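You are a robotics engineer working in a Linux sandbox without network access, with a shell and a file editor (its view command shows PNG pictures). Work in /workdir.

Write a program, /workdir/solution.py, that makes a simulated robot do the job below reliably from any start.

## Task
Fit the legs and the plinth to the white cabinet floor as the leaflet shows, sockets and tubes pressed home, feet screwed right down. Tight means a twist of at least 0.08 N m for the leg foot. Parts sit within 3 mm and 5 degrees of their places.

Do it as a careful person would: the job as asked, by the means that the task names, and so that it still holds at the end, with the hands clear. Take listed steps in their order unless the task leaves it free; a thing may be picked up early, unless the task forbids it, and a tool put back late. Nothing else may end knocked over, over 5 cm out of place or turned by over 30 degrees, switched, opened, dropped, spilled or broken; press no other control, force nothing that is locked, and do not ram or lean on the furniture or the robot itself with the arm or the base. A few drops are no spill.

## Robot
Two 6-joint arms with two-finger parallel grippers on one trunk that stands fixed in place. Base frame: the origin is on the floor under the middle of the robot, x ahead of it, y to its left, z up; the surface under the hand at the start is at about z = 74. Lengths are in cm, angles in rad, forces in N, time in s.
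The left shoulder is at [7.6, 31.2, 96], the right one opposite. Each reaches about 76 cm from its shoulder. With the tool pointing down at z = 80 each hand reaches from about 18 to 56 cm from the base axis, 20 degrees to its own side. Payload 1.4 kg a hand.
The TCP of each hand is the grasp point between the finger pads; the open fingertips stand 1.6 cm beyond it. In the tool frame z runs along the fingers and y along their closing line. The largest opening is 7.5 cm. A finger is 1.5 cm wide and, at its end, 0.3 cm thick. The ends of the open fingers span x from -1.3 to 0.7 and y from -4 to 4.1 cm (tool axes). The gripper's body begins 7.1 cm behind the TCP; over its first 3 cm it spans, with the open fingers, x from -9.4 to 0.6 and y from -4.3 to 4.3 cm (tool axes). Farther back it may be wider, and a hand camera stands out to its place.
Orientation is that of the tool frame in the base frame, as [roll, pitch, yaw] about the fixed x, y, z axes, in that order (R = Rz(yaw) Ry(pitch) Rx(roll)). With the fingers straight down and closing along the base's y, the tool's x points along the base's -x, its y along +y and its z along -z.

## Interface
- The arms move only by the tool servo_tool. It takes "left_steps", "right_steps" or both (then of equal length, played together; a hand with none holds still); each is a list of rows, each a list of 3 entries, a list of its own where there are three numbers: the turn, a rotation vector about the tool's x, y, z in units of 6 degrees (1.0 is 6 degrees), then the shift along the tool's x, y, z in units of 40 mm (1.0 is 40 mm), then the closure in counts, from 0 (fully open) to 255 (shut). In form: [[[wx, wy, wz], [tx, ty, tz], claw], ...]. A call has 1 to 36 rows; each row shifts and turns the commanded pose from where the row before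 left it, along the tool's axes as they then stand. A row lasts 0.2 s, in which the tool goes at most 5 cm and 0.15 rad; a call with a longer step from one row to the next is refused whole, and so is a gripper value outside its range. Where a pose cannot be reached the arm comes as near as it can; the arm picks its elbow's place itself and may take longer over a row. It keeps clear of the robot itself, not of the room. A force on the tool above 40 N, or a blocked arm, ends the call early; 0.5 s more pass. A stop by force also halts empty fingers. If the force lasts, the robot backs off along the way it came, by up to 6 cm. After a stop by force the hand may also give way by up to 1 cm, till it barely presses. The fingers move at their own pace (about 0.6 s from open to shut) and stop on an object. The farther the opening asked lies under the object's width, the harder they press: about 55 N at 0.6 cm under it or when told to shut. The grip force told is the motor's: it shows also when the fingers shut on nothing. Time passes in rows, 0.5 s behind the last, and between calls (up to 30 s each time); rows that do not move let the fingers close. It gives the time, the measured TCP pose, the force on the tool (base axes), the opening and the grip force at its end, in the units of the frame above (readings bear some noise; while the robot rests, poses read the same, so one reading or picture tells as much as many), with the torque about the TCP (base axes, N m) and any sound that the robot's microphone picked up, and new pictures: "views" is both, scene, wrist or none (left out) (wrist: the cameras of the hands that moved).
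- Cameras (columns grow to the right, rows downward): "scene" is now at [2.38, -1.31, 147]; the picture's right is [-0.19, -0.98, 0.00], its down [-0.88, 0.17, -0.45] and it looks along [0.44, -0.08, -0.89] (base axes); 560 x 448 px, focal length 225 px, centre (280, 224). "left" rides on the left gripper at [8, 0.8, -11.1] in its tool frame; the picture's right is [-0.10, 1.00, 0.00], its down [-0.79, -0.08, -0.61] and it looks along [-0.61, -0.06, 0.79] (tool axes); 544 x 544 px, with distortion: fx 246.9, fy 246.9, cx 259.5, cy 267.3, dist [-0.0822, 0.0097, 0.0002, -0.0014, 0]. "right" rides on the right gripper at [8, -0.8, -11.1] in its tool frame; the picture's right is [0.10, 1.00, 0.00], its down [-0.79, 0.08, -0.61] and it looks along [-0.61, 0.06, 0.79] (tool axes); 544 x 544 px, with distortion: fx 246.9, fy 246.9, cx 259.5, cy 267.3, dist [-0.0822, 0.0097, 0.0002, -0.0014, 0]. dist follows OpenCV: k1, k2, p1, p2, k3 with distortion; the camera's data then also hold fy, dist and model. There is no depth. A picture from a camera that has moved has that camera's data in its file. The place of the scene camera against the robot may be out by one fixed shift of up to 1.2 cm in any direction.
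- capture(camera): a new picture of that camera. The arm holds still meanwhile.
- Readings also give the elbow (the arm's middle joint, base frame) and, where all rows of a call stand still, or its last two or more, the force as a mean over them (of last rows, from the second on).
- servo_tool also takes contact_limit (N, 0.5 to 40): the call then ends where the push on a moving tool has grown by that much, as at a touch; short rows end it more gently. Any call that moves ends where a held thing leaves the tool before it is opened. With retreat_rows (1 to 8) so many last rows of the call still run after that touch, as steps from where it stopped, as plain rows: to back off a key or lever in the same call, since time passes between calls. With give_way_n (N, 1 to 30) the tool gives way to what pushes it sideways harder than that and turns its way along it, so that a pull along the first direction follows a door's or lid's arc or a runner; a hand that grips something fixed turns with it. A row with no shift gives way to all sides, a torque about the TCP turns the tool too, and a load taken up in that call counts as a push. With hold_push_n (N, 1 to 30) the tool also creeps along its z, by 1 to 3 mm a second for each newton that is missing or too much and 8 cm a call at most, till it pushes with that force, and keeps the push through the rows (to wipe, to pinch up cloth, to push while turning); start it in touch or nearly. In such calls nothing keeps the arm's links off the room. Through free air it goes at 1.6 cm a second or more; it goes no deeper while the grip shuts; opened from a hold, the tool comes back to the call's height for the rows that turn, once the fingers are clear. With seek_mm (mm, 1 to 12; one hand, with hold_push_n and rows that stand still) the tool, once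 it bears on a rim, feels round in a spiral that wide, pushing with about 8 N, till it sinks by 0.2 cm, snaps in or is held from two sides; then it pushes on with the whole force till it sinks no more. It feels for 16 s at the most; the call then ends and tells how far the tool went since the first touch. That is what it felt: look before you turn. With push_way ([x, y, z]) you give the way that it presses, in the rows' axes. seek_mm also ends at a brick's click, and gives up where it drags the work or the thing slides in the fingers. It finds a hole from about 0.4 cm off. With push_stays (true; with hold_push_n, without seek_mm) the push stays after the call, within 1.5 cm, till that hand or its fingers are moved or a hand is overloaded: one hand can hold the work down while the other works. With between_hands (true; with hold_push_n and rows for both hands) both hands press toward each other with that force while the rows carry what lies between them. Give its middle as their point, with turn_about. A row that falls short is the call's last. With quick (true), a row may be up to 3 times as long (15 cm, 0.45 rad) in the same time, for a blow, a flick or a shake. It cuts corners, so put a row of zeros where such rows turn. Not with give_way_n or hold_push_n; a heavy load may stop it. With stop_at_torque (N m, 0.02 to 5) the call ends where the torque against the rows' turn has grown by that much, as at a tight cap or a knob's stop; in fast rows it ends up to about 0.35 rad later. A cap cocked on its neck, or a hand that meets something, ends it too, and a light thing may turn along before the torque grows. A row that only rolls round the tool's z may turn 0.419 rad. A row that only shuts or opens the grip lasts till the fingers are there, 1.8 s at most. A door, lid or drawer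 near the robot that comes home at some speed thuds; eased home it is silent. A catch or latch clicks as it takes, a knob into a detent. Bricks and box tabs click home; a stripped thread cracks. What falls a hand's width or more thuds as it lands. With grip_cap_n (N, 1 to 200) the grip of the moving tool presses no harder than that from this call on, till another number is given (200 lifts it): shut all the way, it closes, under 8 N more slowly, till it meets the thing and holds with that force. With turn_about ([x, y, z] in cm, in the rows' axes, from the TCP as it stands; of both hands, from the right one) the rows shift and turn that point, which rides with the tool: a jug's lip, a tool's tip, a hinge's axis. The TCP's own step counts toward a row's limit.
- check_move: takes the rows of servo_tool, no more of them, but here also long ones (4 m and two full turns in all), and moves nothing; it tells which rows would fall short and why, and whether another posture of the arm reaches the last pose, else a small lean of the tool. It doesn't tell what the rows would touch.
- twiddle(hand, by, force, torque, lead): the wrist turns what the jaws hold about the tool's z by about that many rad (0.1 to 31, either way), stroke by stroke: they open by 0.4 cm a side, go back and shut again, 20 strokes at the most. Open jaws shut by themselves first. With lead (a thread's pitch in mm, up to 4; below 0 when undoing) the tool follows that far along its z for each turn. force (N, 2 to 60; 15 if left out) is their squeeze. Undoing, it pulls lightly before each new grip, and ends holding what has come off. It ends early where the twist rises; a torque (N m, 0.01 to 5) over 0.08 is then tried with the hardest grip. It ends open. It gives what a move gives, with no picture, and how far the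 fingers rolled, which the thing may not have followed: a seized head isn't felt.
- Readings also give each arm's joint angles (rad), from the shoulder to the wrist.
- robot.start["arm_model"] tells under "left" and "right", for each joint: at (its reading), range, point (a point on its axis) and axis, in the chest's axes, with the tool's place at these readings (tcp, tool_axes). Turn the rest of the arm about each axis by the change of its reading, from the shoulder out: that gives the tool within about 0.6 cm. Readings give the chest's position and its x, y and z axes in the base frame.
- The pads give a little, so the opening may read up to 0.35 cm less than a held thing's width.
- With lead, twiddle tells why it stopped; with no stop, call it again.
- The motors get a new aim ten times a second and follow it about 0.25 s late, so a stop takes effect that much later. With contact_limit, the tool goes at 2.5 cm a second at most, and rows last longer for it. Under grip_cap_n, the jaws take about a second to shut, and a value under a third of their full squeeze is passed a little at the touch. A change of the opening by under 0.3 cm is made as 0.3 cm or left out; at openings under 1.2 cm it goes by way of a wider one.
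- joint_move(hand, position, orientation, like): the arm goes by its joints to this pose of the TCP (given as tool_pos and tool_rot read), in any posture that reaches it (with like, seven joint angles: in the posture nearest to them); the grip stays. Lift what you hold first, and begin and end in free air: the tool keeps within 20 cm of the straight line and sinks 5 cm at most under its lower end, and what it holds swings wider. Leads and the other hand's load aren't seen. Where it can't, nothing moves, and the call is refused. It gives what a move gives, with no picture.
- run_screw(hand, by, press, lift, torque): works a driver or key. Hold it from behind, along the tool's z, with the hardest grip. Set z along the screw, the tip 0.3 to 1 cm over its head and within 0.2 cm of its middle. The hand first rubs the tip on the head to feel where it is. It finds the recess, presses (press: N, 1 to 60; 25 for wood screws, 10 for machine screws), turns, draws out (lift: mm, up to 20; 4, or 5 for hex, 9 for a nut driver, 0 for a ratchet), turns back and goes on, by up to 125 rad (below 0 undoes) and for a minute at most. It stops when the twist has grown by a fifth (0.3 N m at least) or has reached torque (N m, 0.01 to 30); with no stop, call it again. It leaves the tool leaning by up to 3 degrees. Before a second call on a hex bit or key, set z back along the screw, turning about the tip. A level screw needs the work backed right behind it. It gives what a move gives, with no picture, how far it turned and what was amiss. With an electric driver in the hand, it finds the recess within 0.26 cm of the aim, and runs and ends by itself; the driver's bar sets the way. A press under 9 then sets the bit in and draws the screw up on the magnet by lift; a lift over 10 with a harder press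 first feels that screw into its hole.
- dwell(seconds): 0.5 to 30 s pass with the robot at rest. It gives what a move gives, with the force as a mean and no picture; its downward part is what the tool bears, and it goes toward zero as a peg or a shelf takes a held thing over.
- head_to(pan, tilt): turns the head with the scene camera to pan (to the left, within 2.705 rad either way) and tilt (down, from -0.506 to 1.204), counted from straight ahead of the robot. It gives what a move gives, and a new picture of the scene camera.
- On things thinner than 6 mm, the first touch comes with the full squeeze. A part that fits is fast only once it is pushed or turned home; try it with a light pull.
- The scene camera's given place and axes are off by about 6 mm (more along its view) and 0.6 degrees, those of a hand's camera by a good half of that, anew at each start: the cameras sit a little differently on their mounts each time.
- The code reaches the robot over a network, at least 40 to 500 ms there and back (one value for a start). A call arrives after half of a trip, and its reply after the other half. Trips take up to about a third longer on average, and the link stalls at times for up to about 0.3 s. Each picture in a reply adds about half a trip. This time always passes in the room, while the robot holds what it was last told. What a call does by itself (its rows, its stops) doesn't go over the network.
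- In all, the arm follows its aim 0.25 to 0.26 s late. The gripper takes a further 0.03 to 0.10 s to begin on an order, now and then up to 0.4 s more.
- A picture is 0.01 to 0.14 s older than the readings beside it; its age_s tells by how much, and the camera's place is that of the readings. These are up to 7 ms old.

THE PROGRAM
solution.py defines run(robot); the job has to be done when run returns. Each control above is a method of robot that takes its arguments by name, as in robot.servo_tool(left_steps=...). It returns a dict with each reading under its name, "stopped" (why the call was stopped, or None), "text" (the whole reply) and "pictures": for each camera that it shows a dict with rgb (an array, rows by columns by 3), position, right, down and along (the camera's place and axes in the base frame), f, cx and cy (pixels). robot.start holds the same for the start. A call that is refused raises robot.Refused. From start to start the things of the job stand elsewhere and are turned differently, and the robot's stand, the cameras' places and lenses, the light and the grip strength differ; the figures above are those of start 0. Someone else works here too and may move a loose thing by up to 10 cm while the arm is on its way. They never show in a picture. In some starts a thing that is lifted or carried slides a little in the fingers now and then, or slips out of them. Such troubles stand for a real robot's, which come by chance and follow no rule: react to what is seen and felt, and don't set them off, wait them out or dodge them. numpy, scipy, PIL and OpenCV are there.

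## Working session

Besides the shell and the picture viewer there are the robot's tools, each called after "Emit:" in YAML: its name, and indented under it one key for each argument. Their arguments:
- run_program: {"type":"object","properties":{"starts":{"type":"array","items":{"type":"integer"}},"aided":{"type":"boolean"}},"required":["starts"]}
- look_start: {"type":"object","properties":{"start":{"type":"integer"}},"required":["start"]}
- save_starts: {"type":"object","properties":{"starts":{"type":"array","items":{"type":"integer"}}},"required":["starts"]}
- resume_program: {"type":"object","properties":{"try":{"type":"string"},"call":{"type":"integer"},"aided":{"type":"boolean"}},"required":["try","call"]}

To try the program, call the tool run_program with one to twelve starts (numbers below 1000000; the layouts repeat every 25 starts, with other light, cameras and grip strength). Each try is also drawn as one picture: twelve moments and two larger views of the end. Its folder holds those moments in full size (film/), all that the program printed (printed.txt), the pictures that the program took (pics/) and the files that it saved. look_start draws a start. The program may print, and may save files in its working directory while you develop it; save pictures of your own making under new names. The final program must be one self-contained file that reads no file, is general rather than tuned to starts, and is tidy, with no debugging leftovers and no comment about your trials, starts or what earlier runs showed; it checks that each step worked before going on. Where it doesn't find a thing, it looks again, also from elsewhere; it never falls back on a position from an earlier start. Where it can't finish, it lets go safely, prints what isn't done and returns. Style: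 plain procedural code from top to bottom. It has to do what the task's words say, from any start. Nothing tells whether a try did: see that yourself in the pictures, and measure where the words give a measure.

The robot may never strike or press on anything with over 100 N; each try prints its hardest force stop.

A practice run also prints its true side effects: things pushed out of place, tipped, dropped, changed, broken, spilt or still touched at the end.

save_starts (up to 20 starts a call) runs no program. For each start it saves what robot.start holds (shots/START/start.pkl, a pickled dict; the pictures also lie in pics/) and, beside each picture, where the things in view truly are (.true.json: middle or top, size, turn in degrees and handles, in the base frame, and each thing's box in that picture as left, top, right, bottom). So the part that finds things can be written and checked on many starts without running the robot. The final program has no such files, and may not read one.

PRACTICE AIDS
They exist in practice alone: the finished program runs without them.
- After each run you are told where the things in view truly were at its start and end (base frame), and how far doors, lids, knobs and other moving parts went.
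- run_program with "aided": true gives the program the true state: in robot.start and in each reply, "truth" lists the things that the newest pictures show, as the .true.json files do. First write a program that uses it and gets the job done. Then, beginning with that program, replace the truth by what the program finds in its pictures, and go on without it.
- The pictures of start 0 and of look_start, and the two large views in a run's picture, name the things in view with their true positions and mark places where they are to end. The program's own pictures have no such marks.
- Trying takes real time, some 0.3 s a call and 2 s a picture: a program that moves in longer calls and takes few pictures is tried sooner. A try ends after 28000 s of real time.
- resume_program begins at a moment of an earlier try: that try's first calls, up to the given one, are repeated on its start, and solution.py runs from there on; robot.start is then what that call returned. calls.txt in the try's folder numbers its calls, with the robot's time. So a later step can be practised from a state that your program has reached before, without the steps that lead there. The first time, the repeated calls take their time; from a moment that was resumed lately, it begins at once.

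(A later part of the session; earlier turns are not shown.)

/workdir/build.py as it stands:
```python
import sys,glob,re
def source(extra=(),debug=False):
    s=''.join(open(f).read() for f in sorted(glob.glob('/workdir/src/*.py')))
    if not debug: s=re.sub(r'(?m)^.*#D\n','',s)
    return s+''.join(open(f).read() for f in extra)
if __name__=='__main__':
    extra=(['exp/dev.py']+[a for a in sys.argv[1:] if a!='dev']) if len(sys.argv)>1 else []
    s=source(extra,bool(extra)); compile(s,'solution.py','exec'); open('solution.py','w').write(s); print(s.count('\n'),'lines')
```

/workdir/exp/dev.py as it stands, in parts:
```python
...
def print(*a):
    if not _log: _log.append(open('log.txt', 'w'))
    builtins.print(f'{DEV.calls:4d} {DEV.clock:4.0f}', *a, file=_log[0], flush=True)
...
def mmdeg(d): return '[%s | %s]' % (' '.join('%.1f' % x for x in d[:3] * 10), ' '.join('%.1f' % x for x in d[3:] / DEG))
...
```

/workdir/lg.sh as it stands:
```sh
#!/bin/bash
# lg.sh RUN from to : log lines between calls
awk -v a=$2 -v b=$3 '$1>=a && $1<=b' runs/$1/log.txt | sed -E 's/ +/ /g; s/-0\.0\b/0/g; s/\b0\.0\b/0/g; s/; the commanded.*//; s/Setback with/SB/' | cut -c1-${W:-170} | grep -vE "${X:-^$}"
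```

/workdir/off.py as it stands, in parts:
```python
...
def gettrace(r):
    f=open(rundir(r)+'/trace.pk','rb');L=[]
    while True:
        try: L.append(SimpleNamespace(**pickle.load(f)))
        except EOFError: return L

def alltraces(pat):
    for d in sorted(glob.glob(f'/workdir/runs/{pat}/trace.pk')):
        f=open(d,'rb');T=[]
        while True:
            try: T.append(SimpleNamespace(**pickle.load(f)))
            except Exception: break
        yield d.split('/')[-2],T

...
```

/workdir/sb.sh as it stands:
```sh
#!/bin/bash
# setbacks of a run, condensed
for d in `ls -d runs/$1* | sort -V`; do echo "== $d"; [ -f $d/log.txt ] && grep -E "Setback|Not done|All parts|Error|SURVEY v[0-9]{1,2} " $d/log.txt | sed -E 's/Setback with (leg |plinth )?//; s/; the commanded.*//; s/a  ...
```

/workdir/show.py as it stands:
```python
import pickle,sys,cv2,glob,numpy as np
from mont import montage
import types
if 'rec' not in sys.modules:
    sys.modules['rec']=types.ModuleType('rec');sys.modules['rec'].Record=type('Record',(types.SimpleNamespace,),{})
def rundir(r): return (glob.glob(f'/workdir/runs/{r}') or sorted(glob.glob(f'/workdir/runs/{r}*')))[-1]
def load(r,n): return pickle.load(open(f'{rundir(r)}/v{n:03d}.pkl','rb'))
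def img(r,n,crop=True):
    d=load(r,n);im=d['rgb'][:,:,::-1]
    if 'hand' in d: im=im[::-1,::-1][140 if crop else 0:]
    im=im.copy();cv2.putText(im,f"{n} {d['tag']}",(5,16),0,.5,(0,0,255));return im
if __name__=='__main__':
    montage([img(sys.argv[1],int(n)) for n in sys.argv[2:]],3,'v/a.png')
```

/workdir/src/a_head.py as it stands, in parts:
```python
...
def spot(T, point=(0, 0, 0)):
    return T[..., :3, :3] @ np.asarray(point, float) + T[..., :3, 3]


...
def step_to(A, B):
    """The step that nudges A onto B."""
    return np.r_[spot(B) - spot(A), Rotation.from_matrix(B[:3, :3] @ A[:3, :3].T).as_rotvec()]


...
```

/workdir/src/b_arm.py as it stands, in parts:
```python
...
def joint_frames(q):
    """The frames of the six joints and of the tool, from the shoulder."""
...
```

```bash
cd /workdir && cat src/f_fit.py && cat exp/dev.py && cat off.py | head -80 && cat exp/e20.py
```

```text
# ---------------------------------------------------------------- fitting shapes to pictures

def in_sight(view, points, ignore=()):
    """Which points lie in the picture, with neither the hand nor a known thing before them."""
    clear = sample(view.free, project(view, points)[None])[0] > 0.99
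    eye = spot(view.pose)
    for thing in job.things + job.bench + [arm.load for arm in job.arms if arm.load]:
        if thing not in ignore and clear.any():
            into = inv(thing.pose)
            if norm(np.cross(unit(points - eye), middle(thing) - eye), axis=1).min() < thing.kind.size:
                clear &= ~blocked(thing.kind.shape, apply(into, points + 0.15 * unit(eye - points)), spot(into, eye))
    return clear


def darker(view, points, others):
    """How much darker (as a logarithm) points look than others; zero where they are hidden."""
    clear = in_sight(view, points) & in_sight(view, others)
    if clear.sum() < 3:
        return 0.0
    light = np.median(sample(view.smooth, project(view, np.array([points[clear], others[clear]]))).mean(2), 1)
    return np.log((light[1] + 1) / (light[0] + 1))


def contrast(change, level):
    """How surely a change of colour per pixel is an edge, from 0 to 1."""
    power = np.mean(change ** 2, -1)
    return power / (power + (0.8 + 0.012 * level.mean(-1)) ** 2)


def edge_peaks(view, pixels, normals, reach):
    """Offsets and strengths of the picture's edges along each normal."""
    offsets = np.arange(-reach - 1, reach + 2)
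    colours = sample(view.smooth, pixels[:, None] + offsets[:, None] * normals[:, None])
    along = normals[:, None, ::-1] * [1.2, -1.2]
    for sign in (-1, 1):
        colours += sample(view.smooth, pixels[:, None] + offsets[:, None] * normals[:, None] + sign * along)
    change = np.gradient(colours / 3, axis=1)
    size = norm(change, axis=2)
    before, here, after = size[:, :-2], size[:, 1:-1], size[:, 2:]
    fine = np.clip((after - before) / (2 * np.maximum(2 * here - before - after, 1e-6)), -0.5, 0.5)
    strength = contrast(change, colours / 3)[:, 1:-1] * (here >= before) * (here > after)
    return offsets[1:-1] + fine, strength


def spread(shifts, degrees):
    """The steps by which a pose may be off, along and about the work frame's axes."""
    sizes = np.r_[shifts, np.array(degrees) * DEG]
    return np.diag(sizes)[sizes > 0]


def seen_edges(view, kind, pose, ignore=()):
    """Points, directions and weights (7) of a part's edges in a view; its contour counts most."""
    eye = spot(inv(pose), spot(view.pose))
    edges = outline(kind, eye)
    edges = edges[in_sight(view, apply(pose, edges[:, :3]), ignore)]
    points, ways = edges[:, :3], edges[:, 3:]
    across = np.cross(ways, unit(eye - points))
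    inner = np.all([blocked(kind.shape, 3 * (points + side * unit(across)) - 2 * eye, eye) for side in (-0.03, 0.03)], 0)
    return np.c_[apply(pose, points), ways @ pose[:3, :3].T, kind.gap * norm(across, axis=1) * np.where(inner, 0.3, 1)]


def align(view, edges, pivot, spread, sharpness=0.7):
    """Move edges onto those of a picture. The rows of spread are the steps by which they may be off.

    Gives the amount of each step, the share of the edges that were found, and the amounts' information.
    """
    amounts, points, weights = np.zeros(len(spread)), edges[:, :3] - pivot, edges[:, 6]
    if weights.sum() < 2:
        return amounts, 0.0, np.eye(len(spread))
    for stage in range(3):
        pixels, rates = jacobian(lambda a: project(view, apply(nudged(shift(pivot), a @ spread), points)), amounts)
        along = project(view, apply(nudged(shift(pivot), amounts @ spread), points + 0.01 * edges[:, 3:6])) - pixels
        normals = unit(along)[:, ::-1] * [1, -1]
        slope = np.einsum("na,nak->nk", normals, rates)
        reach = int(np.clip(2.5 * norm(slope, axis=1).max(), 4, 40)) if stage == 0 else 5
        offsets, strength = edge_peaks(view, pixels, normals, reach)
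        blur = max(1.3, sharpness, reach / 10)
        steps = np.zeros((1, len(spread)))
        if stage == 0:
            field = cv2.GaussianBlur(strength, (0, 1), blur) * blur * 2.5
            trials = np.random.default_rng(0).normal(size=(1500, len(spread))) * np.linspace(0, 1.3, 1500)[:, None] ** 0.4
            columns = np.clip(np.rint(trials @ slope.T).astype(int) + reach, 0, 2 * reach)
            merit = np.minimum(field, 1)[np.arange(len(edges)), columns] @ weights - 0.1 * np.sum(trials ** 2, 1)
            steps = np.r_[steps, trials[np.argsort(-merit)[:6]]]
        for width in np.geomspace(blur, sharpness, 6):
            miss = offsets - (steps @ slope.T)[..., None]
            pull = strength * np.exp(-0.5 * (miss / width) ** 2)
            share = pull / (pull.sum(2, keepdims=True) + 0.15) * weights[:, None] * 2 / sharpness ** 2
            known = np.einsum("sn,na,nb->sab", share.sum(2), slope, slope) + np.eye(len(spread))
            wanted = np.sum(share * offsets, 2) @ slope - amounts
            steps = np.linalg.solve(known, wanted[..., None])[..., 0]
        found = pull.max(2) @ weights
        best = np.argmax(found - 0.1 * np.sum((amounts + steps) ** 2, 1))
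        amounts = amounts + steps[best]
    return amounts, found[best] / weights.sum(), known[best]


def fit(view, kind, pose, spread, ignore=()):
    """Fit a part to a picture; gives its pose and the share of its edges that were found."""
    sharpness = np.hypot(0.7, kind.rough * view.lens[0, 0] / norm(spot(pose) - spot(view.pose)))
    amounts, share, _ = align(view, seen_edges(view, kind, pose, ignore), spot(pose), spread, sharpness)
    return nudged(pose, amounts @ spread), share



# ======== dev harness
import pickle, time, os, sys, types
sys.modules['rec'] = types.ModuleType('rec'); sys.modules['rec'].Record = Record; Record.__module__ = 'rec'
np.set_printoptions(precision=2, suppress=True, linewidth=200)
DEV = SimpleNamespace(all={}, stats=[], n=0, tag='', truth=[], F=None, clock=0, calls=0, pics=False)
class Spy:
    def __init__(s, r):
        s.r = r; s.start = r.start; s.Refused = r.Refused; s.note(r.start)
    def note(s, out):
        if 'clock' in out: DEV.clock = out['clock']
        if out.get('truth') is not None:
            DEV.truth = out['truth']
            for t in DEV.truth: DEV.all[t['name'], tuple(t['centre'])] = t
            for t in DEV.truth:
                if DEV.F is None and t['name'] == 'plinth board': DEV.F = np.array([t['centre'][0] + .5, t['centre'][1] + 41.6, 74])
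    def __getattr__(s, k):
        f = getattr(s.r, k)
        def g(**kw):
            DEV.calls += 1
            out = f(**kw); s.note(out)
            for key in out:
                if 'sound' in key or 'heard' in key: out[key] in ('snap',None) or print(f'      {key}: {out[key]}')
            return out
        return g
def truth(name):
    return [(np.array(t['centre']) - DEV.F, t['yaw'], t['tilt']) for t in DEV.truth if name in t['name']]
def near_truth(name, p):
    L = truth(name)
    return min(L, key=lambda t: norm(t[0] - p)) if L else None
class Light(pickle.Pickler):
    def reducer_override(s, o):
        if isinstance(o, Record) and hasattr(o, 'edges') and o.name != 'table': return Record, (), dict(name=o.name)
        return NotImplemented
def dump(view):
    d = dict(rgb=view.rgb.astype(np.uint8), pose=view.pose, lens=view.lens, dist=view.dist, tag=DEV.tag, truth=DEV.truth, F=DEV.F, call=DEV.calls)
    if view.arm: d.update(hand=view.arm.name, tool=view.tool, opening=view.arm.opening, holes=view.holes)
    d['job'] = {k: v for k, v in vars(job).items() if k != 'robot'}
    keep = [a.reply for a in job.arms]
    for a in job.arms: a.reply = {k: v for k, v in a.reply.items() if k != 'pictures'}
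    for a in job.arms:
        if hasattr(a, 'sample_view'): a.sample_view.free = a.sample_view.free.astype(np.uint8)
    Light(open(f'v{DEV.n:03d}.pkl', 'wb')).dump(d); view.n = DEV.n; DEV.n += 1
    for a, r in zip(job.arms, keep): a.reply = r
_hand_view = hand_view
def hand_view(arm):
    v = _hand_view(arm); dump(v); return v
import builtins
_log = []
def print(*a):
    if not _log: _log.append(open('log.txt', 'w'))
    builtins.print(f'{DEV.calls:4d} {DEV.clock:4.0f}', *a, file=_log[0], flush=True)
def restore(robot, run, n):
    import glob
    d = pickle.load(open(sorted(glob.glob(f'/workdir/runs/{run}*'))[-1] + f'/v{n:03d}.pkl', 'rb'))
    DEV.F = d['F']; DEV.calls = d['call']; DEV.n = n + 1
    vars(job).update(d['job']); job.robot = Spy(robot)
    return rekind()
def rekind():
    kinds = {k.name: k for k in globals().values() if isinstance(k, SimpleNamespace) and hasattr(k, 'edges')}
    for t in job.things + job.bench + [a.load for a in job.arms if a.load]: t.kind = kinds.get(t.kind.name, t.kind)
    return job.arms
KINDS = {k.name: k for k in (SOCKET, TUBE, CLIP, FOOT, PLINTH)}
def true_thing(t, F):
    k = KINDS[t['name']]; c = np.array(t['centre']) - F; yaw = t['yaw']; tilt = t['tilt']
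    if k is TUBE and tilt > 45: yaw += 180
    if k is CLIP: yaw += 90
    if k is PLINTH: yaw += 90
    return make_thing(k, shift(c) @ turn(Z, yaw * DEG) @ turn(Y, (tilt if tilt > 8 else 0) * DEG) @ shift(-k.middle))
def true_bench(F):
    return [make_thing(k, np.eye(4)) for k in (make_kind('table',[box((-22,48),(-65,65),(-3,0))],gap=4), FLOOR, STOPS)] + [make_thing(TRUNK, shift(-F)),make_thing(BLOCK,shift([-8,-28.5,0])),make_thing(RACK,shift([-.5,-41.15,0])@turn(Z,-90*DEG))]
def true_goals(kind, leg):
    if kind is PLINTH: return shift([8.6, 0, kind.home])[None]
    return shift(LEGS[leg] + kind.home * Z) @ turn(Z, np.arange(kind.symmetry) * 2 * np.pi / kind.symmetry)
def mmdeg(d): return '[%s | %s]' % (' '.join('%.1f' % x for x in d[:3] * 10), ' '.join('%.1f' % x for x in d[3:] / DEG))
def versus(kind, P):
    c = spot(P, kind.middle); t = near_truth(kind.name, c) if DEV.F is not None else None
    return '' if t is None else '<%s y%.0f t%.0f/%.0f>' % (' '.join('%.1f' % x for x in (c - t[0]) * 10), t[1], t[2], lean(P) / DEG)
def guess_note(found, peak, best, others, strict):
    c = spot(best.pose, best.kind.middle)
    if not DEV.all: return
    t = min(DEV.all.values(), key=lambda t: norm(t['centre'] - DEV.F - c)); d = c - t['centre'] + DEV.F
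    good = t['name'] == best.kind.name and norm(d) < 1 and (abs(lean(best.pose) / DEG - t['tilt']) < 20 or best.kind is TUBE)
    DEV.stats.append((good, best.kind.name, best.merit, best.edges, best.area, others[0].merit))
    if good != found and (found or not strict): print('   guess BAD', found, c.round(), t['name'], t['tilt'], d.round(1), 'pk%.2f' % peak, ' | '.join('%s%.0f %.0f/%.0f e%.0f' % (g.kind.name.split()[1], lean(g.pose) / DEG, g.merit, g.area, g.edges) for g in [best] + others[:2]))
def true_mouth(P):
    c = spot(P, TUBE.middle); L = [t for t in DEV.all.values() if t['name'] == 'leg tube']
    if not L: return 0
    t = min(L, key=lambda t: norm(t['centre'] - DEV.F - c))
    return np.sign(true_thing(t, DEV.F).pose[:3, 2] @ P[:3, 2])
def mouth_note(view, pose):
    u, f, d = view.uneven; del view.uneven
    open('mouth.txt', 'a').write('%d %.3f %.2f %.0f %d %.0f %.0f\n' % (true_mouth(pose) * np.sign(f), u, abs(f), d, getattr(view, 'n', -1), *spot(pose, TUBE.middle)[:2]))
def survey_note():
    print('SURVEY v%d' % (DEV.n - 1), [len(loose(k)) for k in SMALL_PARTS + [PLINTH]], 'mouth', np.array([t.mouth * (true_mouth(t.pose) or 1) for t in loose(TUBE)]), [(b.kind.name[:3], *spot(b.pose)[:2].round().tolist()) for b in job.bench[4:]], job.bench[0].kind.low[:2])
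_tr = []
def trace(arm, rows):
    if not _tr: _tr.append(open('trace.pk', 'wb'))
    r = arm.reply
    pickle.dump(dict(call=DEV.calls, t=DEV.clock, hand=arm.name, commands=np.array([q for _, q in rows]), claw=arm.claw, motor=arm.motor, q=arm.q, effort=arm.effort, lag=arm.lag, tool=tool_pose(arm), opening=arm.opening, text=r['text'], force=r[arm.name + '_force'], moment=r[arm.name + '_moment'], grip=r[arm.name + '_grip_force'], truth=r.get('truth'), by=[f.name for f in __import__('traceback').extract_stack()[-7:-2]]), _tr[0]); _tr[0].flush()
def plinth_note(plinth, pose, misses):
    s = ''
    if DEV.pics:
        play({a: [a.command] for a in job.arms}, True)
        for a in job.arms:
            v = make_view(a.reply['pictures'][a.name], camera_pose(a, a.errors)); v.arm, v.tool, v.holes = a, tool_pose(a), 0; dump(v)
        s = versus(PLINTH, pose) + f' v{DEV.n - 1}'
    print('    bear', spot(pose), (misses * 10).round(1).tolist(), [a.opening for a in job.arms], [a.reply[a.name + '_force'] for a in job.arms], s)
def route_note(arm, goal, detour, best, opening):
    if len(detour) > 2:
        th = job.things + job.bench; s = ''
        if best[1] is not None:
            g = arm_gaps(arm, best[1], opening, th, bool(arm.load)); p = spot(tool_pose(arm, best[1]))
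            w = np.minimum(*(g[:, [e]] + 0.2 * norm(p - p[e], axis=1) for e in (0, -1))); d = g - np.minimum(w - .2, 2); i, j = np.unravel_index(d.argmin(), d.shape)
            s = '%s gap %.1f at %d/%d' % (th[i].kind.name, g[i, j], j, len(p))
        print('  DETOUR', arm.name, '%.1f' % best[0], s, spot(tool_pose(arm)).round(), spot(tool_pose(arm, goal)).round(), arm.q.round(1), goal.round(1))
_run = run
def run(robot):
    try: _run(robot)
    except Exception: print(__import__('traceback').format_exc()[-1500:])
import build,pickle,json,time,sys,glob
from show import load,rundir,img,montage
import builtins
exec(build.source(['exp/dev.py'],True));print=builtins.print
job.bench=[];np.set_printoptions(precision=2,suppress=True,linewidth=200)
def getview(r,n,state=True):
    d=load(r,n);K=d['lens'];v=make_view(dict(rgb=d['rgb'],f=K[0,0],cx=K[0,2],cy=K[1,2],dist=d['dist']),d['pose']);v.d=d;v.n=n
    if state:
        vars(job).update(d['job']);DEV.F=d['F'];DEV.truth=d['truth'];rekind()
        for t in DEV.truth: DEV.all[t['name'], tuple(t['centre'])] = t
    if 'hand' in d: v.arm=[a for a in d['job']['arms'] if a.name==d['hand']][0];v.tool=d['tool'];v.holes=d['holes'];'mask_hand' in globals() and mask_hand(v)
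    return v
def zoom(v,c,half=3.5,N=400,gamma=.7):
    o=spot(v.pose);z=unit(np.array(c,float)-o);x=unit(np.cross(z,Z+1e-3*X));y=np.cross(z,x)
    w=SimpleNamespace(pose=frame(x,y,z,o),dist=np.zeros(5));f=N/2/half*norm(c-o);w.lens=np.array([[f,0,N/2],[0,f,N/2],[0,0,1]])
    g=(np.arange(N)-N/2)/f;P=o+10*(z+g[None,:,None]*x+g[:,None,None]*y)
    im=cv2.remap(v.rgb,project(v,P).astype(np.float32),None,cv2.INTER_CUBIC);lo,hi=np.percentile(im,[.5,99.9])
    w.im=np.ascontiguousarray((np.clip((im-lo*.9)/(hi-lo*.9),0,1)**gamma*255).astype(np.uint8)[:,:,::-1]);return w
def dots(w,P,col=(0,0,255)):
    for u in project(w,np.array(P,float).reshape(-1,3)): cv2.circle(w.im,tuple((np.clip(u,-1e4,1e4)*16).astype(int).tolist()),12,col,-1,cv2.LINE_AA,4)
def ortho(v,z,x0,x1,y0,y1,ppc,grid=5):
    xs=np.arange(x1,x0,-1/ppc);ys=np.arange(y1,y0,-1/ppc)
    im=sample(v.rgb,project(v,plane_grid(xs,ys,z)));im=np.ascontiguousarray(((im/255).clip(0,1)**.75*255).astype(np.uint8)[:,:,::-1])
    for x in np.arange(np.ceil(x0/grid)*grid,x1,grid):
        cv2.putText(im,'%g'%x,(0,int((x1-x)*ppc)+4),0,.35,(255,0,0))
        for y in np.arange(np.ceil(y0/grid)*grid,y1,grid): cv2.circle(im,(int(round((y1-y)*ppc)),int(round((x1-x)*ppc))),1,(0,0,255),-1)
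    for y in np.arange(np.ceil(y0/grid)*grid,y1,grid): cv2.putText(im,'%g'%y,(int((y1-y)*ppc)-10,10),0,.35,(255,0,0))
    return im

def draw(w,kind,T,col=(0,0,255)): dots(w,apply(T,outline(kind,spot(inv(T),spot(w.pose)))[:,:3]),col)

def gettrace(r):
    f=open(rundir(r)+'/trace.pk','rb');L=[]
    while True:
        try: L.append(SimpleNamespace(**pickle.load(f)))
        except EOFError: return L

def alltraces(pat):
    for d in sorted(glob.glob(f'/workdir/runs/{pat}/trace.pk')):
        f=open(d,'rb');T=[]
        while True:
            try: T.append(SimpleNamespace(**pickle.load(f)))
            except Exception: break
        yield d.split('/')[-2],T

def desync(t):
    J=joint_rates(t.motor); tau=-(np.array(t.force)@J[:3]/100+np.array(t.moment)@J[3:])
    return t.commands[-1]-t.motor-tau/STIFFNESS
import traceback
def run(robot):
    restore(robot, '022_start3', 55)
    job.squeeze = 200
    for a in job.arms: a.thrust = 0; a.lag *= 0
    foot = job.things[-1]; foot.seat = 0; foot.pose = shift(LEGS[0] + 9.6 * Z)
    for step in (lambda: fit_part(FOOT, 0), lambda: fit_part(FOOT, 1), lambda: (setattr(DEV, 'pics', True), fit_plinth())):
        try: step()
        except Exception:
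            print(traceback.format_exc()[-600:])
            job.squeeze = 200
            for a in job.arms:
                if not parked(a): set_fingers(a, 7); a.load = None; follow(a, upward_path(a, 5), picture=True)
```

```bash
cd /workdir && ./sb.sh 024 | cut -c1-200 | head -90; ls; df -h . | tail -1
```

```text
== runs/024_start0
== runs/024_start1
== runs/024_start2
 28 117 SURVEY v17 [4, 4, 2, 4, 1] mouth [2.52 2.05 2.64 3.1 ]
 262 852 SURVEY v55 [0, 0, 1, 4, 1] mouth []
 4 317 1037 foot 1: out of reach
 587 2095 board 1: stopped in row 5 (right hand): the held thing left the tool
 2 592 2106 board 1: the plinth board is not where it was
 7 608 2164 board 1: there is no plinth board that can be taken
 635 2262 Not done: plinth board 1
== runs/024_start3
 30 143 SURVEY v19 [4, 4, 2, 4, 1] mouth [4.76 3.38 0.99 2.2 ]
 385 1257 foot 3: the fingers missed the leg foot
 390 1272 SURVEY v86 [0, 0, 0, 2, 1] mouth []
 453 1522 foot 4: the fingers missed the leg foot
 471 1651 foot 4: there is no leg foot that can be taken
 494 1844 foot 4: the fingers missed the leg foot
 517 1954 foot 4: stopped in row 1 (right hand): the force on the tool passed its limit at 50 N (the readings are from after the stop)
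 2 520 1962 foot 4: the leg foot is not where it was
 4 537 2036 foot 4: there is no leg foot that can be taken
 594 2533 Not done: leg foot 4
== runs/024_start4
== runs/024_start5
== runs/024_start7
 33 156 SURVEY v20 [4, 4, 2, 4, 1] mouth [1.29 1.24 0.3 1.62]
 195 612 SURVEY v52 [0, 2, 2, 4, 1] mouth [ 1.16 -0.79]
 3 196 621 tube 3: the leg tube is not where it was
 221 740 SURVEY v66 [0, 2, 2, 4, 1] mouth [0. 0.38]
 233 815 SURVEY v74 [0, 1, 2, 4, 1] mouth [0.]
 246 876 SURVEY v82 [0, 2, 2, 4, 1] mouth [ 0.65 -1.17]
 258 944 SURVEY v88 [0, 2, 2, 4, 1] mouth [0.65 1.04]
 267 983 SURVEY v93 [0, 1, 2, 4, 1] mouth [0.96]
 3 279 1058 tube 3: the leg tube is not where it was
 2 359 1424 tube 3: a pose is out of reach
 424 1727 tube 3: the leg tube is not where it was
 442 1810 tube 3: a pose is out of reach
 446 1816 Setback in clearing the hands: out of reach
 449 1826 Not done: leg tube 3
== runs/024_start9
 32 169 SURVEY v19 [4, 4, 2, 4, 1] mouth [ 2.07 -0.15 4.95 8.28]
 3 34 185 socket 1: the leg socket is not where it was
 62 312 SURVEY v35 [4, 4, 2, 4, 1] mouth [ 3.2 -1.97 1.49 2.12]
 267 824 tube 3: the leg tube does not go onto its seat
 2 306 940 tube 3: the leg tube has not gone home
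 364 1072 tube 4: the leg tube has not gone home
 3 368 1084 tube 4: the leg tube is upside down
 2 396 1160 tube 4: the leg tube has not gone home
 2 414 1197 tube 4: the leg tube is upside down
 2 437 1257 tube 4: the leg tube has not gone home
 454 1296 Not done: leg tube 4
== runs/024_start11
 29 151 SURVEY v18 [4, 4, 2, 4, 1] mouth [1.61 1.82 1.96 0.76]
 80 283 socket 2: the leg socket does not sit on its seat
 82 288 socket 2: out of reach
 88 308 SURVEY v29 [3, 4, 2, 4, 1] mouth [1.61 1.82 1.96 0.76]
 100 338 socket 2: stopped in row 3 (left hand): the arm was blocked
 102 341 socket 2: stopped in row 2 (left hand): the force on the tool passed its limit at 40 N (the readings are from after the stop)
 104 344 socket 2: stopped in row 3 (left hand): the arm was blocked
 106 346 socket 2: stopped in row 2 (left hand): the force on the tool passed its limit at 40 N (the readings are from after the stop)
 130 454 SURVEY v47 [3, 4, 2, 4, 1] mouth [1.65 1.81 1.72 0.62]
 157 517 socket 2: a pose is out of reach
 174 571 socket 2: stopped in row 8 (left hand): the force on the tool passed its limit at 40 N (the readings are from after the stop)
 3 241 738 tube 1: the leg tube is not where it was
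 267 856 SURVEY v84 [0, 4, 2, 4, 1] mouth [1.7 2.18 0.43 2.77]
 276 898 SURVEY v89 [0, 4, 2, 4, 1] mouth [ 1.7 2.18 0.43 -2.66]
 287 947 SURVEY v95 [0, 4, 2, 4, 1] mouth [ 1.7 2.18 -5.02 1.65]
 309 1036 tube 1: the leg tube is not where it was
 312 1041 tube 1: stopped in row 6 (left hand): the force on the tool passed its limit at 42 N (the readings are from after the stop)
 315 1046 tube 1: stopped in row 5 (left hand): the force on the tool passed its limit at 40 N (the readings are from after the stop)
 318 1051 tube 1: stopped in row 6 (left hand): the force on the tool passed its limit at 40 N (the readings are from after the stop)
 321 1055 tube 1: stopped in row 5 (left hand): the force on the tool passed its limit at 51 N (the readings are from after the stop)
 325 1068 tube 1: stopped in row 18 (left hand): the arm was blocked (hand on something outside)
 328 1073 tube 1: stopped in row 5 (left hand): the force on the tool passed its limit at 40 N (the readings are from after the stop)
 2 331 1078 Setback in clearing the hands: stopped in row 5 (left hand): the force on the tool passed its limit at 40 N (the readings are from after t
 337 1087 Setback in clearing the hands: stopped in row 4 (left hand): the force on the tool passed its limit at 44 N (the readings are from after the
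 337 1087 Not done: leg tube 1
== runs/024_start13
 31 181 SURVEY v18 [4, 4, 2, 4, 1] mouth [1.21 3.99 2.9 6.3 ]
 158 547 tube 3: stopped in row 8 (left hand): the arm was blocked
 9 161 552 tube 3: stopped in row 3 (left hand): the arm was blocked
 3 188 595 Setback in clearing the hands: stopped in row 3 (left hand): the arm was blocked
 194 604 Not done: leg tube 3
== runs/024_start16
 29 120 SURVEY v18 [4, 4, 2, 4, 1] mouth [ 0.5 1.03 -0. 4.58]
 110 378 tube 1: there is no leg tube that can be taken
 150 520 SURVEY v43 [0, 3, 2, 4, 1] mouth [1.03 2.88 1.05]
 3 175 593 tube 3: there is no leg tube that can be taken
 195 690 SURVEY v59 [0, 2, 2, 4, 1] mouth [1.1 4.28]
 3 195 690 tube 3: there is no leg tube that can be taken
 215 776 SURVEY v70 [0, 2, 2, 4, 1] mouth [1.06 4.5 ]
build.py
cal.py
cal2.py
cal3.py
det.py
diag.py
ed.py
exp
landstat.py
lg.sh
mk.sh
mock.py
mont.py
mouth.txt
off.py
pics
plot.py
poses.pkl
runs
s1.txt
s2.txt
sb.sh
sg.py
shapes.pkl
shots
show.py
shp.py
shp2.py
simplan.py
solution.py
src
src_bak4
src_bak5
src_bak6
start0
t.py
v
why.py
zv.py
/dev/vda        252G  8.2G   73G  11% /
```

```bash
cd /workdir && cp -r src src_bak7 && cat > /tmp/a.py <<'E'
exec(open('off.py').read())
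for name,T in alltraces('024_start1[13]'):
    n=0
    for i,t in enumerate(T):
        if 'stopped' in t.text.split('\n')[0] or 'out of reach' in t.text:
            n+=1
            if n>9: break
            print(name,t.call,t.hand,t.by[-3:],'motor',t.motor,'cmd0-motor',t.commands[0]-t.motor,'F',t.force, len(t.commands))
            print('    ',t.text[:260].replace('\n',' | '))
E
python3 /tmp/a.py; cat src/e_camera.py | sed -n 1,200p | grep -n "^def "
```

```text
024_start11 81 left ['free_hands', 'set_fingers', 'send'] motor [-0.53  1.29 -1.11  1.31 -0.01  1.84] cmd0-motor [ 0.01 -0.04  0.02  0.06 -0.    0.01] F [12.0, -7.3, -0.7] 3
     clock: 286.5 | left_tool_pos: [56.08, 5.1, 81.28] | left_tool_rot: [3.053, -0.013, 0.772] | left_force: [12.0, -7.3, -0.7] | left_mean force: [10.4, -6.21, -0.86] | left_moment: [0.1, 0.13, 0.02] | left_gripper_width: 6.36 | left_grip_force: 0.0 | left_joint angles: [0.534, 1
3:def make_view(picture, pose):
13:def project(view, points, pose=None):
26:def rays(view, pixels):
32:def sample(image, pixels):
37:def plane_grid(xs, ys, z):
41:def warmth(rgb):
46:def find_floor(view):
66:def dark_dots(view):
91:def match_holes(view, slack):
114:def step_by_holes(view, doubt):
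134:def step_by_edges(view, doubt):
147:def calibrate(arm, view):
167:def mask_hand(view):
178:def hand_view(arm):
```

```bash
cd /workdir && cat > /tmp/a.py <<'E'
exec(open('off.py').read())
for name,T in alltraces('024_start1[13]'):
    n=0
    for i,t in enumerate(T):
        L=[l for l in t.text.split('\n') if 'stopped' in l or 'reach' in l]
        if L:
            n+=1
            if n>(12 if '11' in name else 3): break
            print(name,t.call,t.hand,t.by[-4:-1],'motor',t.motor,'cmd0-motor',t.commands[0]-T[i-1].motor,'F',t.force, len(t.commands))
            print('    ',' | '.join(L)[:260])
E
python3 /tmp/a.py; sed -n 140,191p src/e_camera.py
```

```text
024_start11 81 left ['recover', 'free_hands', 'set_fingers'] motor [-0.53  1.29 -1.11  1.31 -0.01  1.84] cmd0-motor [ 0.   -0.01  0.04  0.07 -0.    0.01] F [12.0, -7.3, -0.7] 3
     left hand out of reach, approached as far as the arm can: row 1 (row 1: the arm can't take that pose from this posture; short by 0.0 cm and 0.087 rad)
024_start11 99 left ['set_socket', 'feel_in', 'push'] motor [-0.46  1.28 -1.17  0.92  0.05 -0.17] cmd0-motor [-0.    0.2  -0.26  0.25  0.   -0.  ] F [-10.8, 6.3, 0.3] 3
     stopped in row 3 (left hand): the arm was blocked; the commanded pose is now the measured one
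024_start11 101 left ['free_hands', 'set_aside', 'follow'] motor [-0.46  1.33 -1.13  0.98  0.05 -0.17] cmd0-motor [0.   0.03 0.   0.03 0.   0.  ] F [0.4, -0.7, -0.6] 2
     stopped in row 2 (left hand): the force on the tool passed its limit at 40 N (the readings are from after the stop); the commanded pose is now the measured one
024_start11 103 left ['free_hands', 'set_aside', 'follow'] motor [-0.45  1.32 -1.14  1.09  0.05 -0.17] cmd0-motor [-0.   -0.03  0.02 -0.02 -0.    0.  ] F [-2.9, 1.5, -1.0] 3
     stopped in row 3 (left hand): the arm was blocked; the commanded pose is now the measured one
024_start11 105 left ['free_hands', 'set_aside', 'follow'] motor [-0.45  1.31 -1.13  1.12  0.04 -0.16] cmd0-motor [-0. -0. -0.  0. -0. -0.] F [-6.4, 3.5, 0.2] 2
     stopped in row 2 (left hand): the force on the tool passed its limit at 40 N (the readings are from after the stop); the commanded pose is now the measured one
024_start11 173 left ['feel_in', 'land', 'follow'] motor [-0.44  1.21 -0.94  1.07 -0.23  0.88] cmd0-motor [-0.   -0.   -0.03  0.02  0.01 -0.  ] F [-3.0, 1.3, 1.2] 11
     stopped in row 8 (left hand): the force on the tool passed its limit at 40 N (the readings are from after the stop); the commanded pose is now the measured one
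024_start11 311 left ['recover', 'free_hands', 'follow'] motor [-0.09  1.41 -1.11  0.48 -0.06 -0.76] cmd0-motor [ 0. -0.  0. -0.  0.  0.] F [17.3, -2.0, -4.7] 6
     stopped in row 6 (left hand): the force on the tool passed its limit at 42 N (the readings are from after the stop); the commanded pose is now the measured one
024_start11 314 left ['recover', 'free_hands', 'follow'] motor [-0.09  1.39 -1.09  0.55 -0.06 -0.76] cmd0-motor [-0. -0.  0.  0. -0.  0.] F [-8.5, 0.6, -5.0] 5
     stopped in row 5 (left hand): the force on the tool passed its limit at 40 N (the readings are from after the stop); the commanded pose is now the measured one
024_start11 317 left ['recover', 'free_hands', 'follow'] motor [-0.09  1.37 -1.1   0.67 -0.06 -0.76] cmd0-motor [-0. -0.  0.  0.  0.  0.] F [17.0, -1.5, -3.8] 6
     stopped in row 6 (left hand): the force on the tool passed its limit at 40 N (the readings are from after the stop); the commanded pose is now the measured one
024_start11 320 left ['recover', 'free_hands', 'follow'] motor [-0.09  1.37 -1.1   0.72 -0.07 -0.76] cmd0-motor [-0. -0.  0. -0.  0.  0.] F [-12.6, 1.8, 0.3] 5
     stopped in row 5 (left hand): the force on the tool passed its limit at 51 N (the readings are from after the stop); the commanded pose is now the measured one
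024_start11 324 left ['drag', 'travel', 'follow'] motor [-0.09  1.43 -1.1   0.31 -0.03 -0.75] cmd0-motor [ 0.01 -0.02 -0.01 -0.01 -0.   -0.  ] F [15.2, -1.9, -4.5] 18
     stopped in row 18 (left hand): the arm was blocked (hand on something outside); the commanded pose is now the measured one
024_start11 327 left ['recover', 'free_hands', 'follow'] motor [-0.09  1.42 -1.08  0.39 -0.04 -0.75] cmd0-motor [ 0. -0. -0.  0. -0. -0.] F [15.1, -1.1, -2.7] 5
     stopped in row 5 (left hand): the force on the tool passed its limit at 40 N (the readings are from after the stop); the commanded pose is now the measured one
024_start13 154 left ['press_in_grip', 'press', 'push'] motor [-1.16  0.76  0.04 -0.3  -0.11  0.13] cmd0-motor [-0.01  0.12  0.06  0.21  0.05  0.01] F [0.2, 2.5, 2.6] 3
     stopped in row 3 (left hand): the arm was blocked; the commanded pose is now the measured one
024_start13 157 left ['set_part', 'let_go', 'follow'] motor [-1.15  0.69 -0.02 -0.16 -0.11  0.13] cmd0-motor [ 0.  0.  0.  0.  0. -0.] F [0.1, 0.0, -0.6] 8
     stopped in row 8 (left hand): the arm was blocked; the commanded pose is now the measured one
024_start13 160 left ['recover', 'free_hands', 'follow'] motor [-1.15  0.68 -0.03 -0.13 -0.11  0.13] cmd0-motor [-0.  0.  0.  0.  0. -0.] F [0.2, -0.2, -0.7] 3
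     stopped in row 3 (left hand): the arm was blocked; the commanded pose is now the measured one
    steps = 1.5 * np.linalg.cholesky(doubt).T
    amounts, view.share, known = align(view, edges, spot(view.pose), steps)
    if view.share < 0.5:
        return np.zeros(6), doubt
    return -amounts @ steps, steps.T @ inv(known + 1.25 * np.eye(6)) @ steps


def calibrate(arm, view):
    """Refine this view's pose, and the arm's errors, on what it shows of the cabinet floor."""
    _, rates = jacobian(lambda e: step_to(view.pose, camera_pose(arm, e)), arm.errors)
    arm.doubt = arm.doubt + np.diag(ERROR_DRIFT ** 2)
    doubt = rates @ arm.doubt @ rates.T + np.diag(np.r_[np.full(3, 0.05), np.full(3, 0.12 * DEG)] ** 2)
    told, view.holes, view.share = view.pose, 0, 0.0
    step, left = step_by_holes(view, doubt)
    view.pose = nudged(told, step)
    if np.trace(left[3:, 3:]) < DEG ** 2:
        step, left = step_by_edges(view, left)
        view.pose = nudged(view.pose, step)
    step = step_to(told, view.pose)
    view.chi = step @ inv(doubt) @ step  #D
    if step @ inv(doubt) @ step < 60:
        gain = arm.doubt @ rates.T @ inv(doubt)
        arm.errors = arm.errors + gain @ step
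        arm.doubt = arm.doubt - gain @ (doubt - left) @ gain.T
        arm.q = true_angles(arm, arm.errors)


def mask_hand(view):
    """Mark the pixels that the fingers and their rails cover."""
    finger = np.array([[0.7, 0, 1.7], [-0.9, 0, 1.7], [-4.5, 0, -2.2], [-7.5, 0, -5], [0.7, 0.3, 1.7],
                       [0.7, 2.4, -5], [0.7, 2.4, -7], [0.7, 0, -7]]) + Y * view.arm.opening / 2
    rails = np.array([[x, y, z] for x, z in [(-9.4, -4), (0.7, -5.8), (0.7, -12)] for y in (-5, 5)])
    for solid in (finger, finger * [1, -1, 1], rails):
        corners = cv2.convexHull(np.rint(project(view, apply(view.tool, solid))).astype(np.int32))
        cv2.fillConvexPoly(view.free, corners, 0)
        cv2.polylines(view.free, [corners], True, 0, 5)


def hand_view(arm):
    """The picture that came with the last move, or else a new one."""
    if arm.name not in arm.reply["pictures"] or arm.reply is job.robot.start:
        send(arm, [arm.command], picture=True)
    view = make_view(arm.reply["pictures"].pop(arm.name), camera_pose(arm, arm.errors))
    view.arm, view.tool = arm, tool_pose(arm)
    mask_hand(view)
    if arm.load:
        arm.load.pose = load_pose(arm)
    calibrate(arm, view)
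    view.tool = view.pose @ inv(nudged(arm.mount, arm.errors[12:18]))
    return view
```

```bash
cd /workdir && cat > /tmp/a.py <<'E'
exec(open('off.py').read())
np.set_printoptions(precision=3)
T=gettrace('024_start13')
for i,t in enumerate(T):
    if 152<=t.call<=170:
        a=joint_frames(t.commands[-1])[6];b=joint_frames(t.motor)[6]
        print(t.call,t.by[-4:-1],len(t.commands),'motor',t.motor,'last-motor',t.commands[-1]-t.motor,'d',mmdeg(step_to(b,a)),'F',t.force,'open',t.opening,'tool',spot(t.tool).round(1),'stop' if 'stopped' in t.text else '')
print(T[160].lag)
E
python3 /tmp/a.py; W=200 ./lg.sh 024_start13 148 165; sed -n 154,163p runs/024_start13/calls.txt | cut -c1-220
```

```text
152 ['set_tube', 'feel_in', 'push'] 3 motor [-1.148  0.755  0.028 -0.278 -0.137  0.128] last-motor [0.001 0.046 0.019 0.063 0.02  0.003] d [-5.1 20.9 -45.2 | 7.0 2.3 0.9] F [1.8, -2.8, 4.9] open 3.1 tool [-8.9 -9.9 10. ] 
153 ['press_in_grip', 'press', 'push'] 3 motor [-1.155  0.765  0.033 -0.284 -0.137  0.121] last-motor [-0.005  0.098  0.046  0.156  0.039  0.01 ] d [-19.4 54.3 -97.0 | 16.4 5.2 1.2] F [1.3, 0.2, 12.9] open 3.1 tool [ -9.1 -10.    9.7] 
154 ['press_in_grip', 'press', 'push'] 3 motor [-1.157  0.759  0.035 -0.296 -0.114  0.13 ] last-motor [-0.01   0.143  0.075  0.274  0.026  0.002] d [-42.0 94.1 -142.8 | 26.3 10.2 0.5] F [0.2, 2.5, 2.6] open 3.1 tool [ -8.7 -10.3  10.3] stop
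156 ['set_part', 'let_go', 'set_fingers'] 3 motor [-1.156  0.757  0.035 -0.295 -0.113  0.133] last-motor [-0.001  0.002 -0.    -0.    -0.002 -0.002] d [-1.0 -0.3 -1.1 | 0.0 0.2 -0.1] F [0.0, 1.9, 0.2] open 4.5 tool [-8.9 -9.8  9.5] 
157 ['set_part', 'let_go', 'follow'] 8 motor [-1.15   0.686 -0.019 -0.161 -0.114  0.133] last-motor [ 0.008 -0.042 -0.014  0.012 -0.02   0.006] d [3.1 -2.1 28.5 | -2.4 -0.9 -0.7] F [0.1, 0.0, -0.6] open 4.5 tool [-8.9 -9.8 13.2] stop
159 ['recover', 'free_hands', 'set_fingers'] 3 motor [-1.151  0.685 -0.018 -0.162 -0.113  0.133] last-motor [ 0.001  0.    -0.001  0.    -0.001  0.   ] d [0.6 -0.0 0.3 | -0.0 -0.0 0.0] F [-1.2, 1.1, -0.2] open 5.5 tool [-8.8 -9.8 13.3] 
160 ['recover', 'free_hands', 'follow'] 3 motor [-1.152  0.68  -0.032 -0.131 -0.115  0.133] last-motor [-0.    -0.044 -0.019  0.023  0.001 -0.001] d [1.3 -2.6 29.9 | -2.1 -0.9 0.1] F [0.2, -0.2, -0.7] open 5.5 tool [-8.9 -9.7 13.6] stop
162 ['recover', 'free_hands', 'set_fingers'] 3 motor [-1.152  0.68  -0.032 -0.131 -0.113  0.132] last-motor [ 0.    -0.    -0.     0.    -0.002  0.001] d [0.0 -0.0 0.1 | -0.0 -0.0 -0.1] F [-0.1, 1.2, 0.2] open 6.5 tool [-8.9 -9.7 13.7] 
163 ['recover', 'free_hands', 'follow'] 3 motor [-1.153  0.679 -0.04  -0.113 -0.114  0.132] last-motor [ 0.    -0.042 -0.02   0.02   0.001 -0.   ] d [1.5 -2.9 29.4 | -2.2 -1.0 0.0] F [-0.4, 0.4, -0.2] open 6.5 tool [-8.9 -9.6 13.7] stop
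165 ['recover', 'free_hands', 'set_fingers'] 3 motor [-1.153  0.679 -0.04  -0.113 -0.114  0.132] last-motor [ 0. -0. -0.  0. -0. -0.] d [-0.0 0.0 0.2 | -0.0 -0.0 0.0] F [0.7, 0.6, -0.6] open 7.5 tool [-8.9 -9.6 13.7] 
166 ['recover', 'free_hands', 'follow'] 3 motor [-1.152  0.679 -0.041 -0.1   -0.115  0.133] last-motor [-0.    -0.042 -0.026  0.023  0.001 -0.001] d [1.8 -4.1 31.3 | -2.4 -1.1 0.0] F [0.4, 0.7, 0.1] open 7.5 tool [-9.  -9.4 13.5] stop
168 ['recover', 'free_hands', 'set_fingers'] 3 motor [-1.152  0.679 -0.041 -0.101 -0.114  0.133] last-motor [ 0. -0. -0.  0. -0.  0.] d [0.2 0.0 0.2 | -0.0 -0.0 0.0] F [0.3, -1.5, -0.5] open 7.5 tool [-9.  -9.4 13.6] 
169 ['recover', 'free_hands', 'follow'] 3 motor [-1.152  0.679 -0.05  -0.082 -0.115  0.132] last-motor [ 0.    -0.045 -0.021  0.025  0.001  0.   ] d [1.3 -2.5 30.5 | -2.2 -1.0 0.0] F [0.0, -0.5, 0.0] open 7.5 tool [-9.1 -9.4 13.5] stop
[[ 0.002  0.006 -0.016 -0.005 -0.001 -0.009]
 [-0.001  0.005  0.002 -0.011  0.     0.002]]
 149 529 in hand v39 cal 0 0.84 1 still 0.52 [0.6 -1.5 -0.4 | 0 0 -0.1] <0.4 -0.4 0.3 y104 t0/0> slid 0.56 [0.9 -1.8 -0.9 | 2.0 0.5 3.1] <1.1 -2.2 -0.2 y104 t0/2>
 149 529 hover slant 55 v39 q [-1.16 0.69 -0.01 -0.19 -0.12 0.12]
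 152 536 land [0. 0.] [ 0.6 -0.1] [-2.3 -2.0 -12.1 | -0.2 0.4 -0.3] 
 153 538 10N [-3.5 -3.0 2.6 | -0.4 0.7 -0.3] 12.9 3.1
 155 541 stopped
 158 547 SB leg tube 3: a move was stopped: stopped in row 8 (left hand): the arm was blocked
 161 552 SB leg tube 3: a move was stopped: stopped in row 3 (left hand): the arm was blocked
 164 557 SB leg tube 3: a move was stopped: stopped in row 3 (left hand): the arm was blocked
154 539.7 s servo_tool
155 541.0 s joint_move
156 542.7 s servo_tool
157 545.7 s servo_tool
158 547.0 s joint_move
159 548.7 s servo_tool
160 550.8 s servo_tool
161 551.9 s joint_move
162 553.6 s servo_tool
163 555.7 s servo_tool
```

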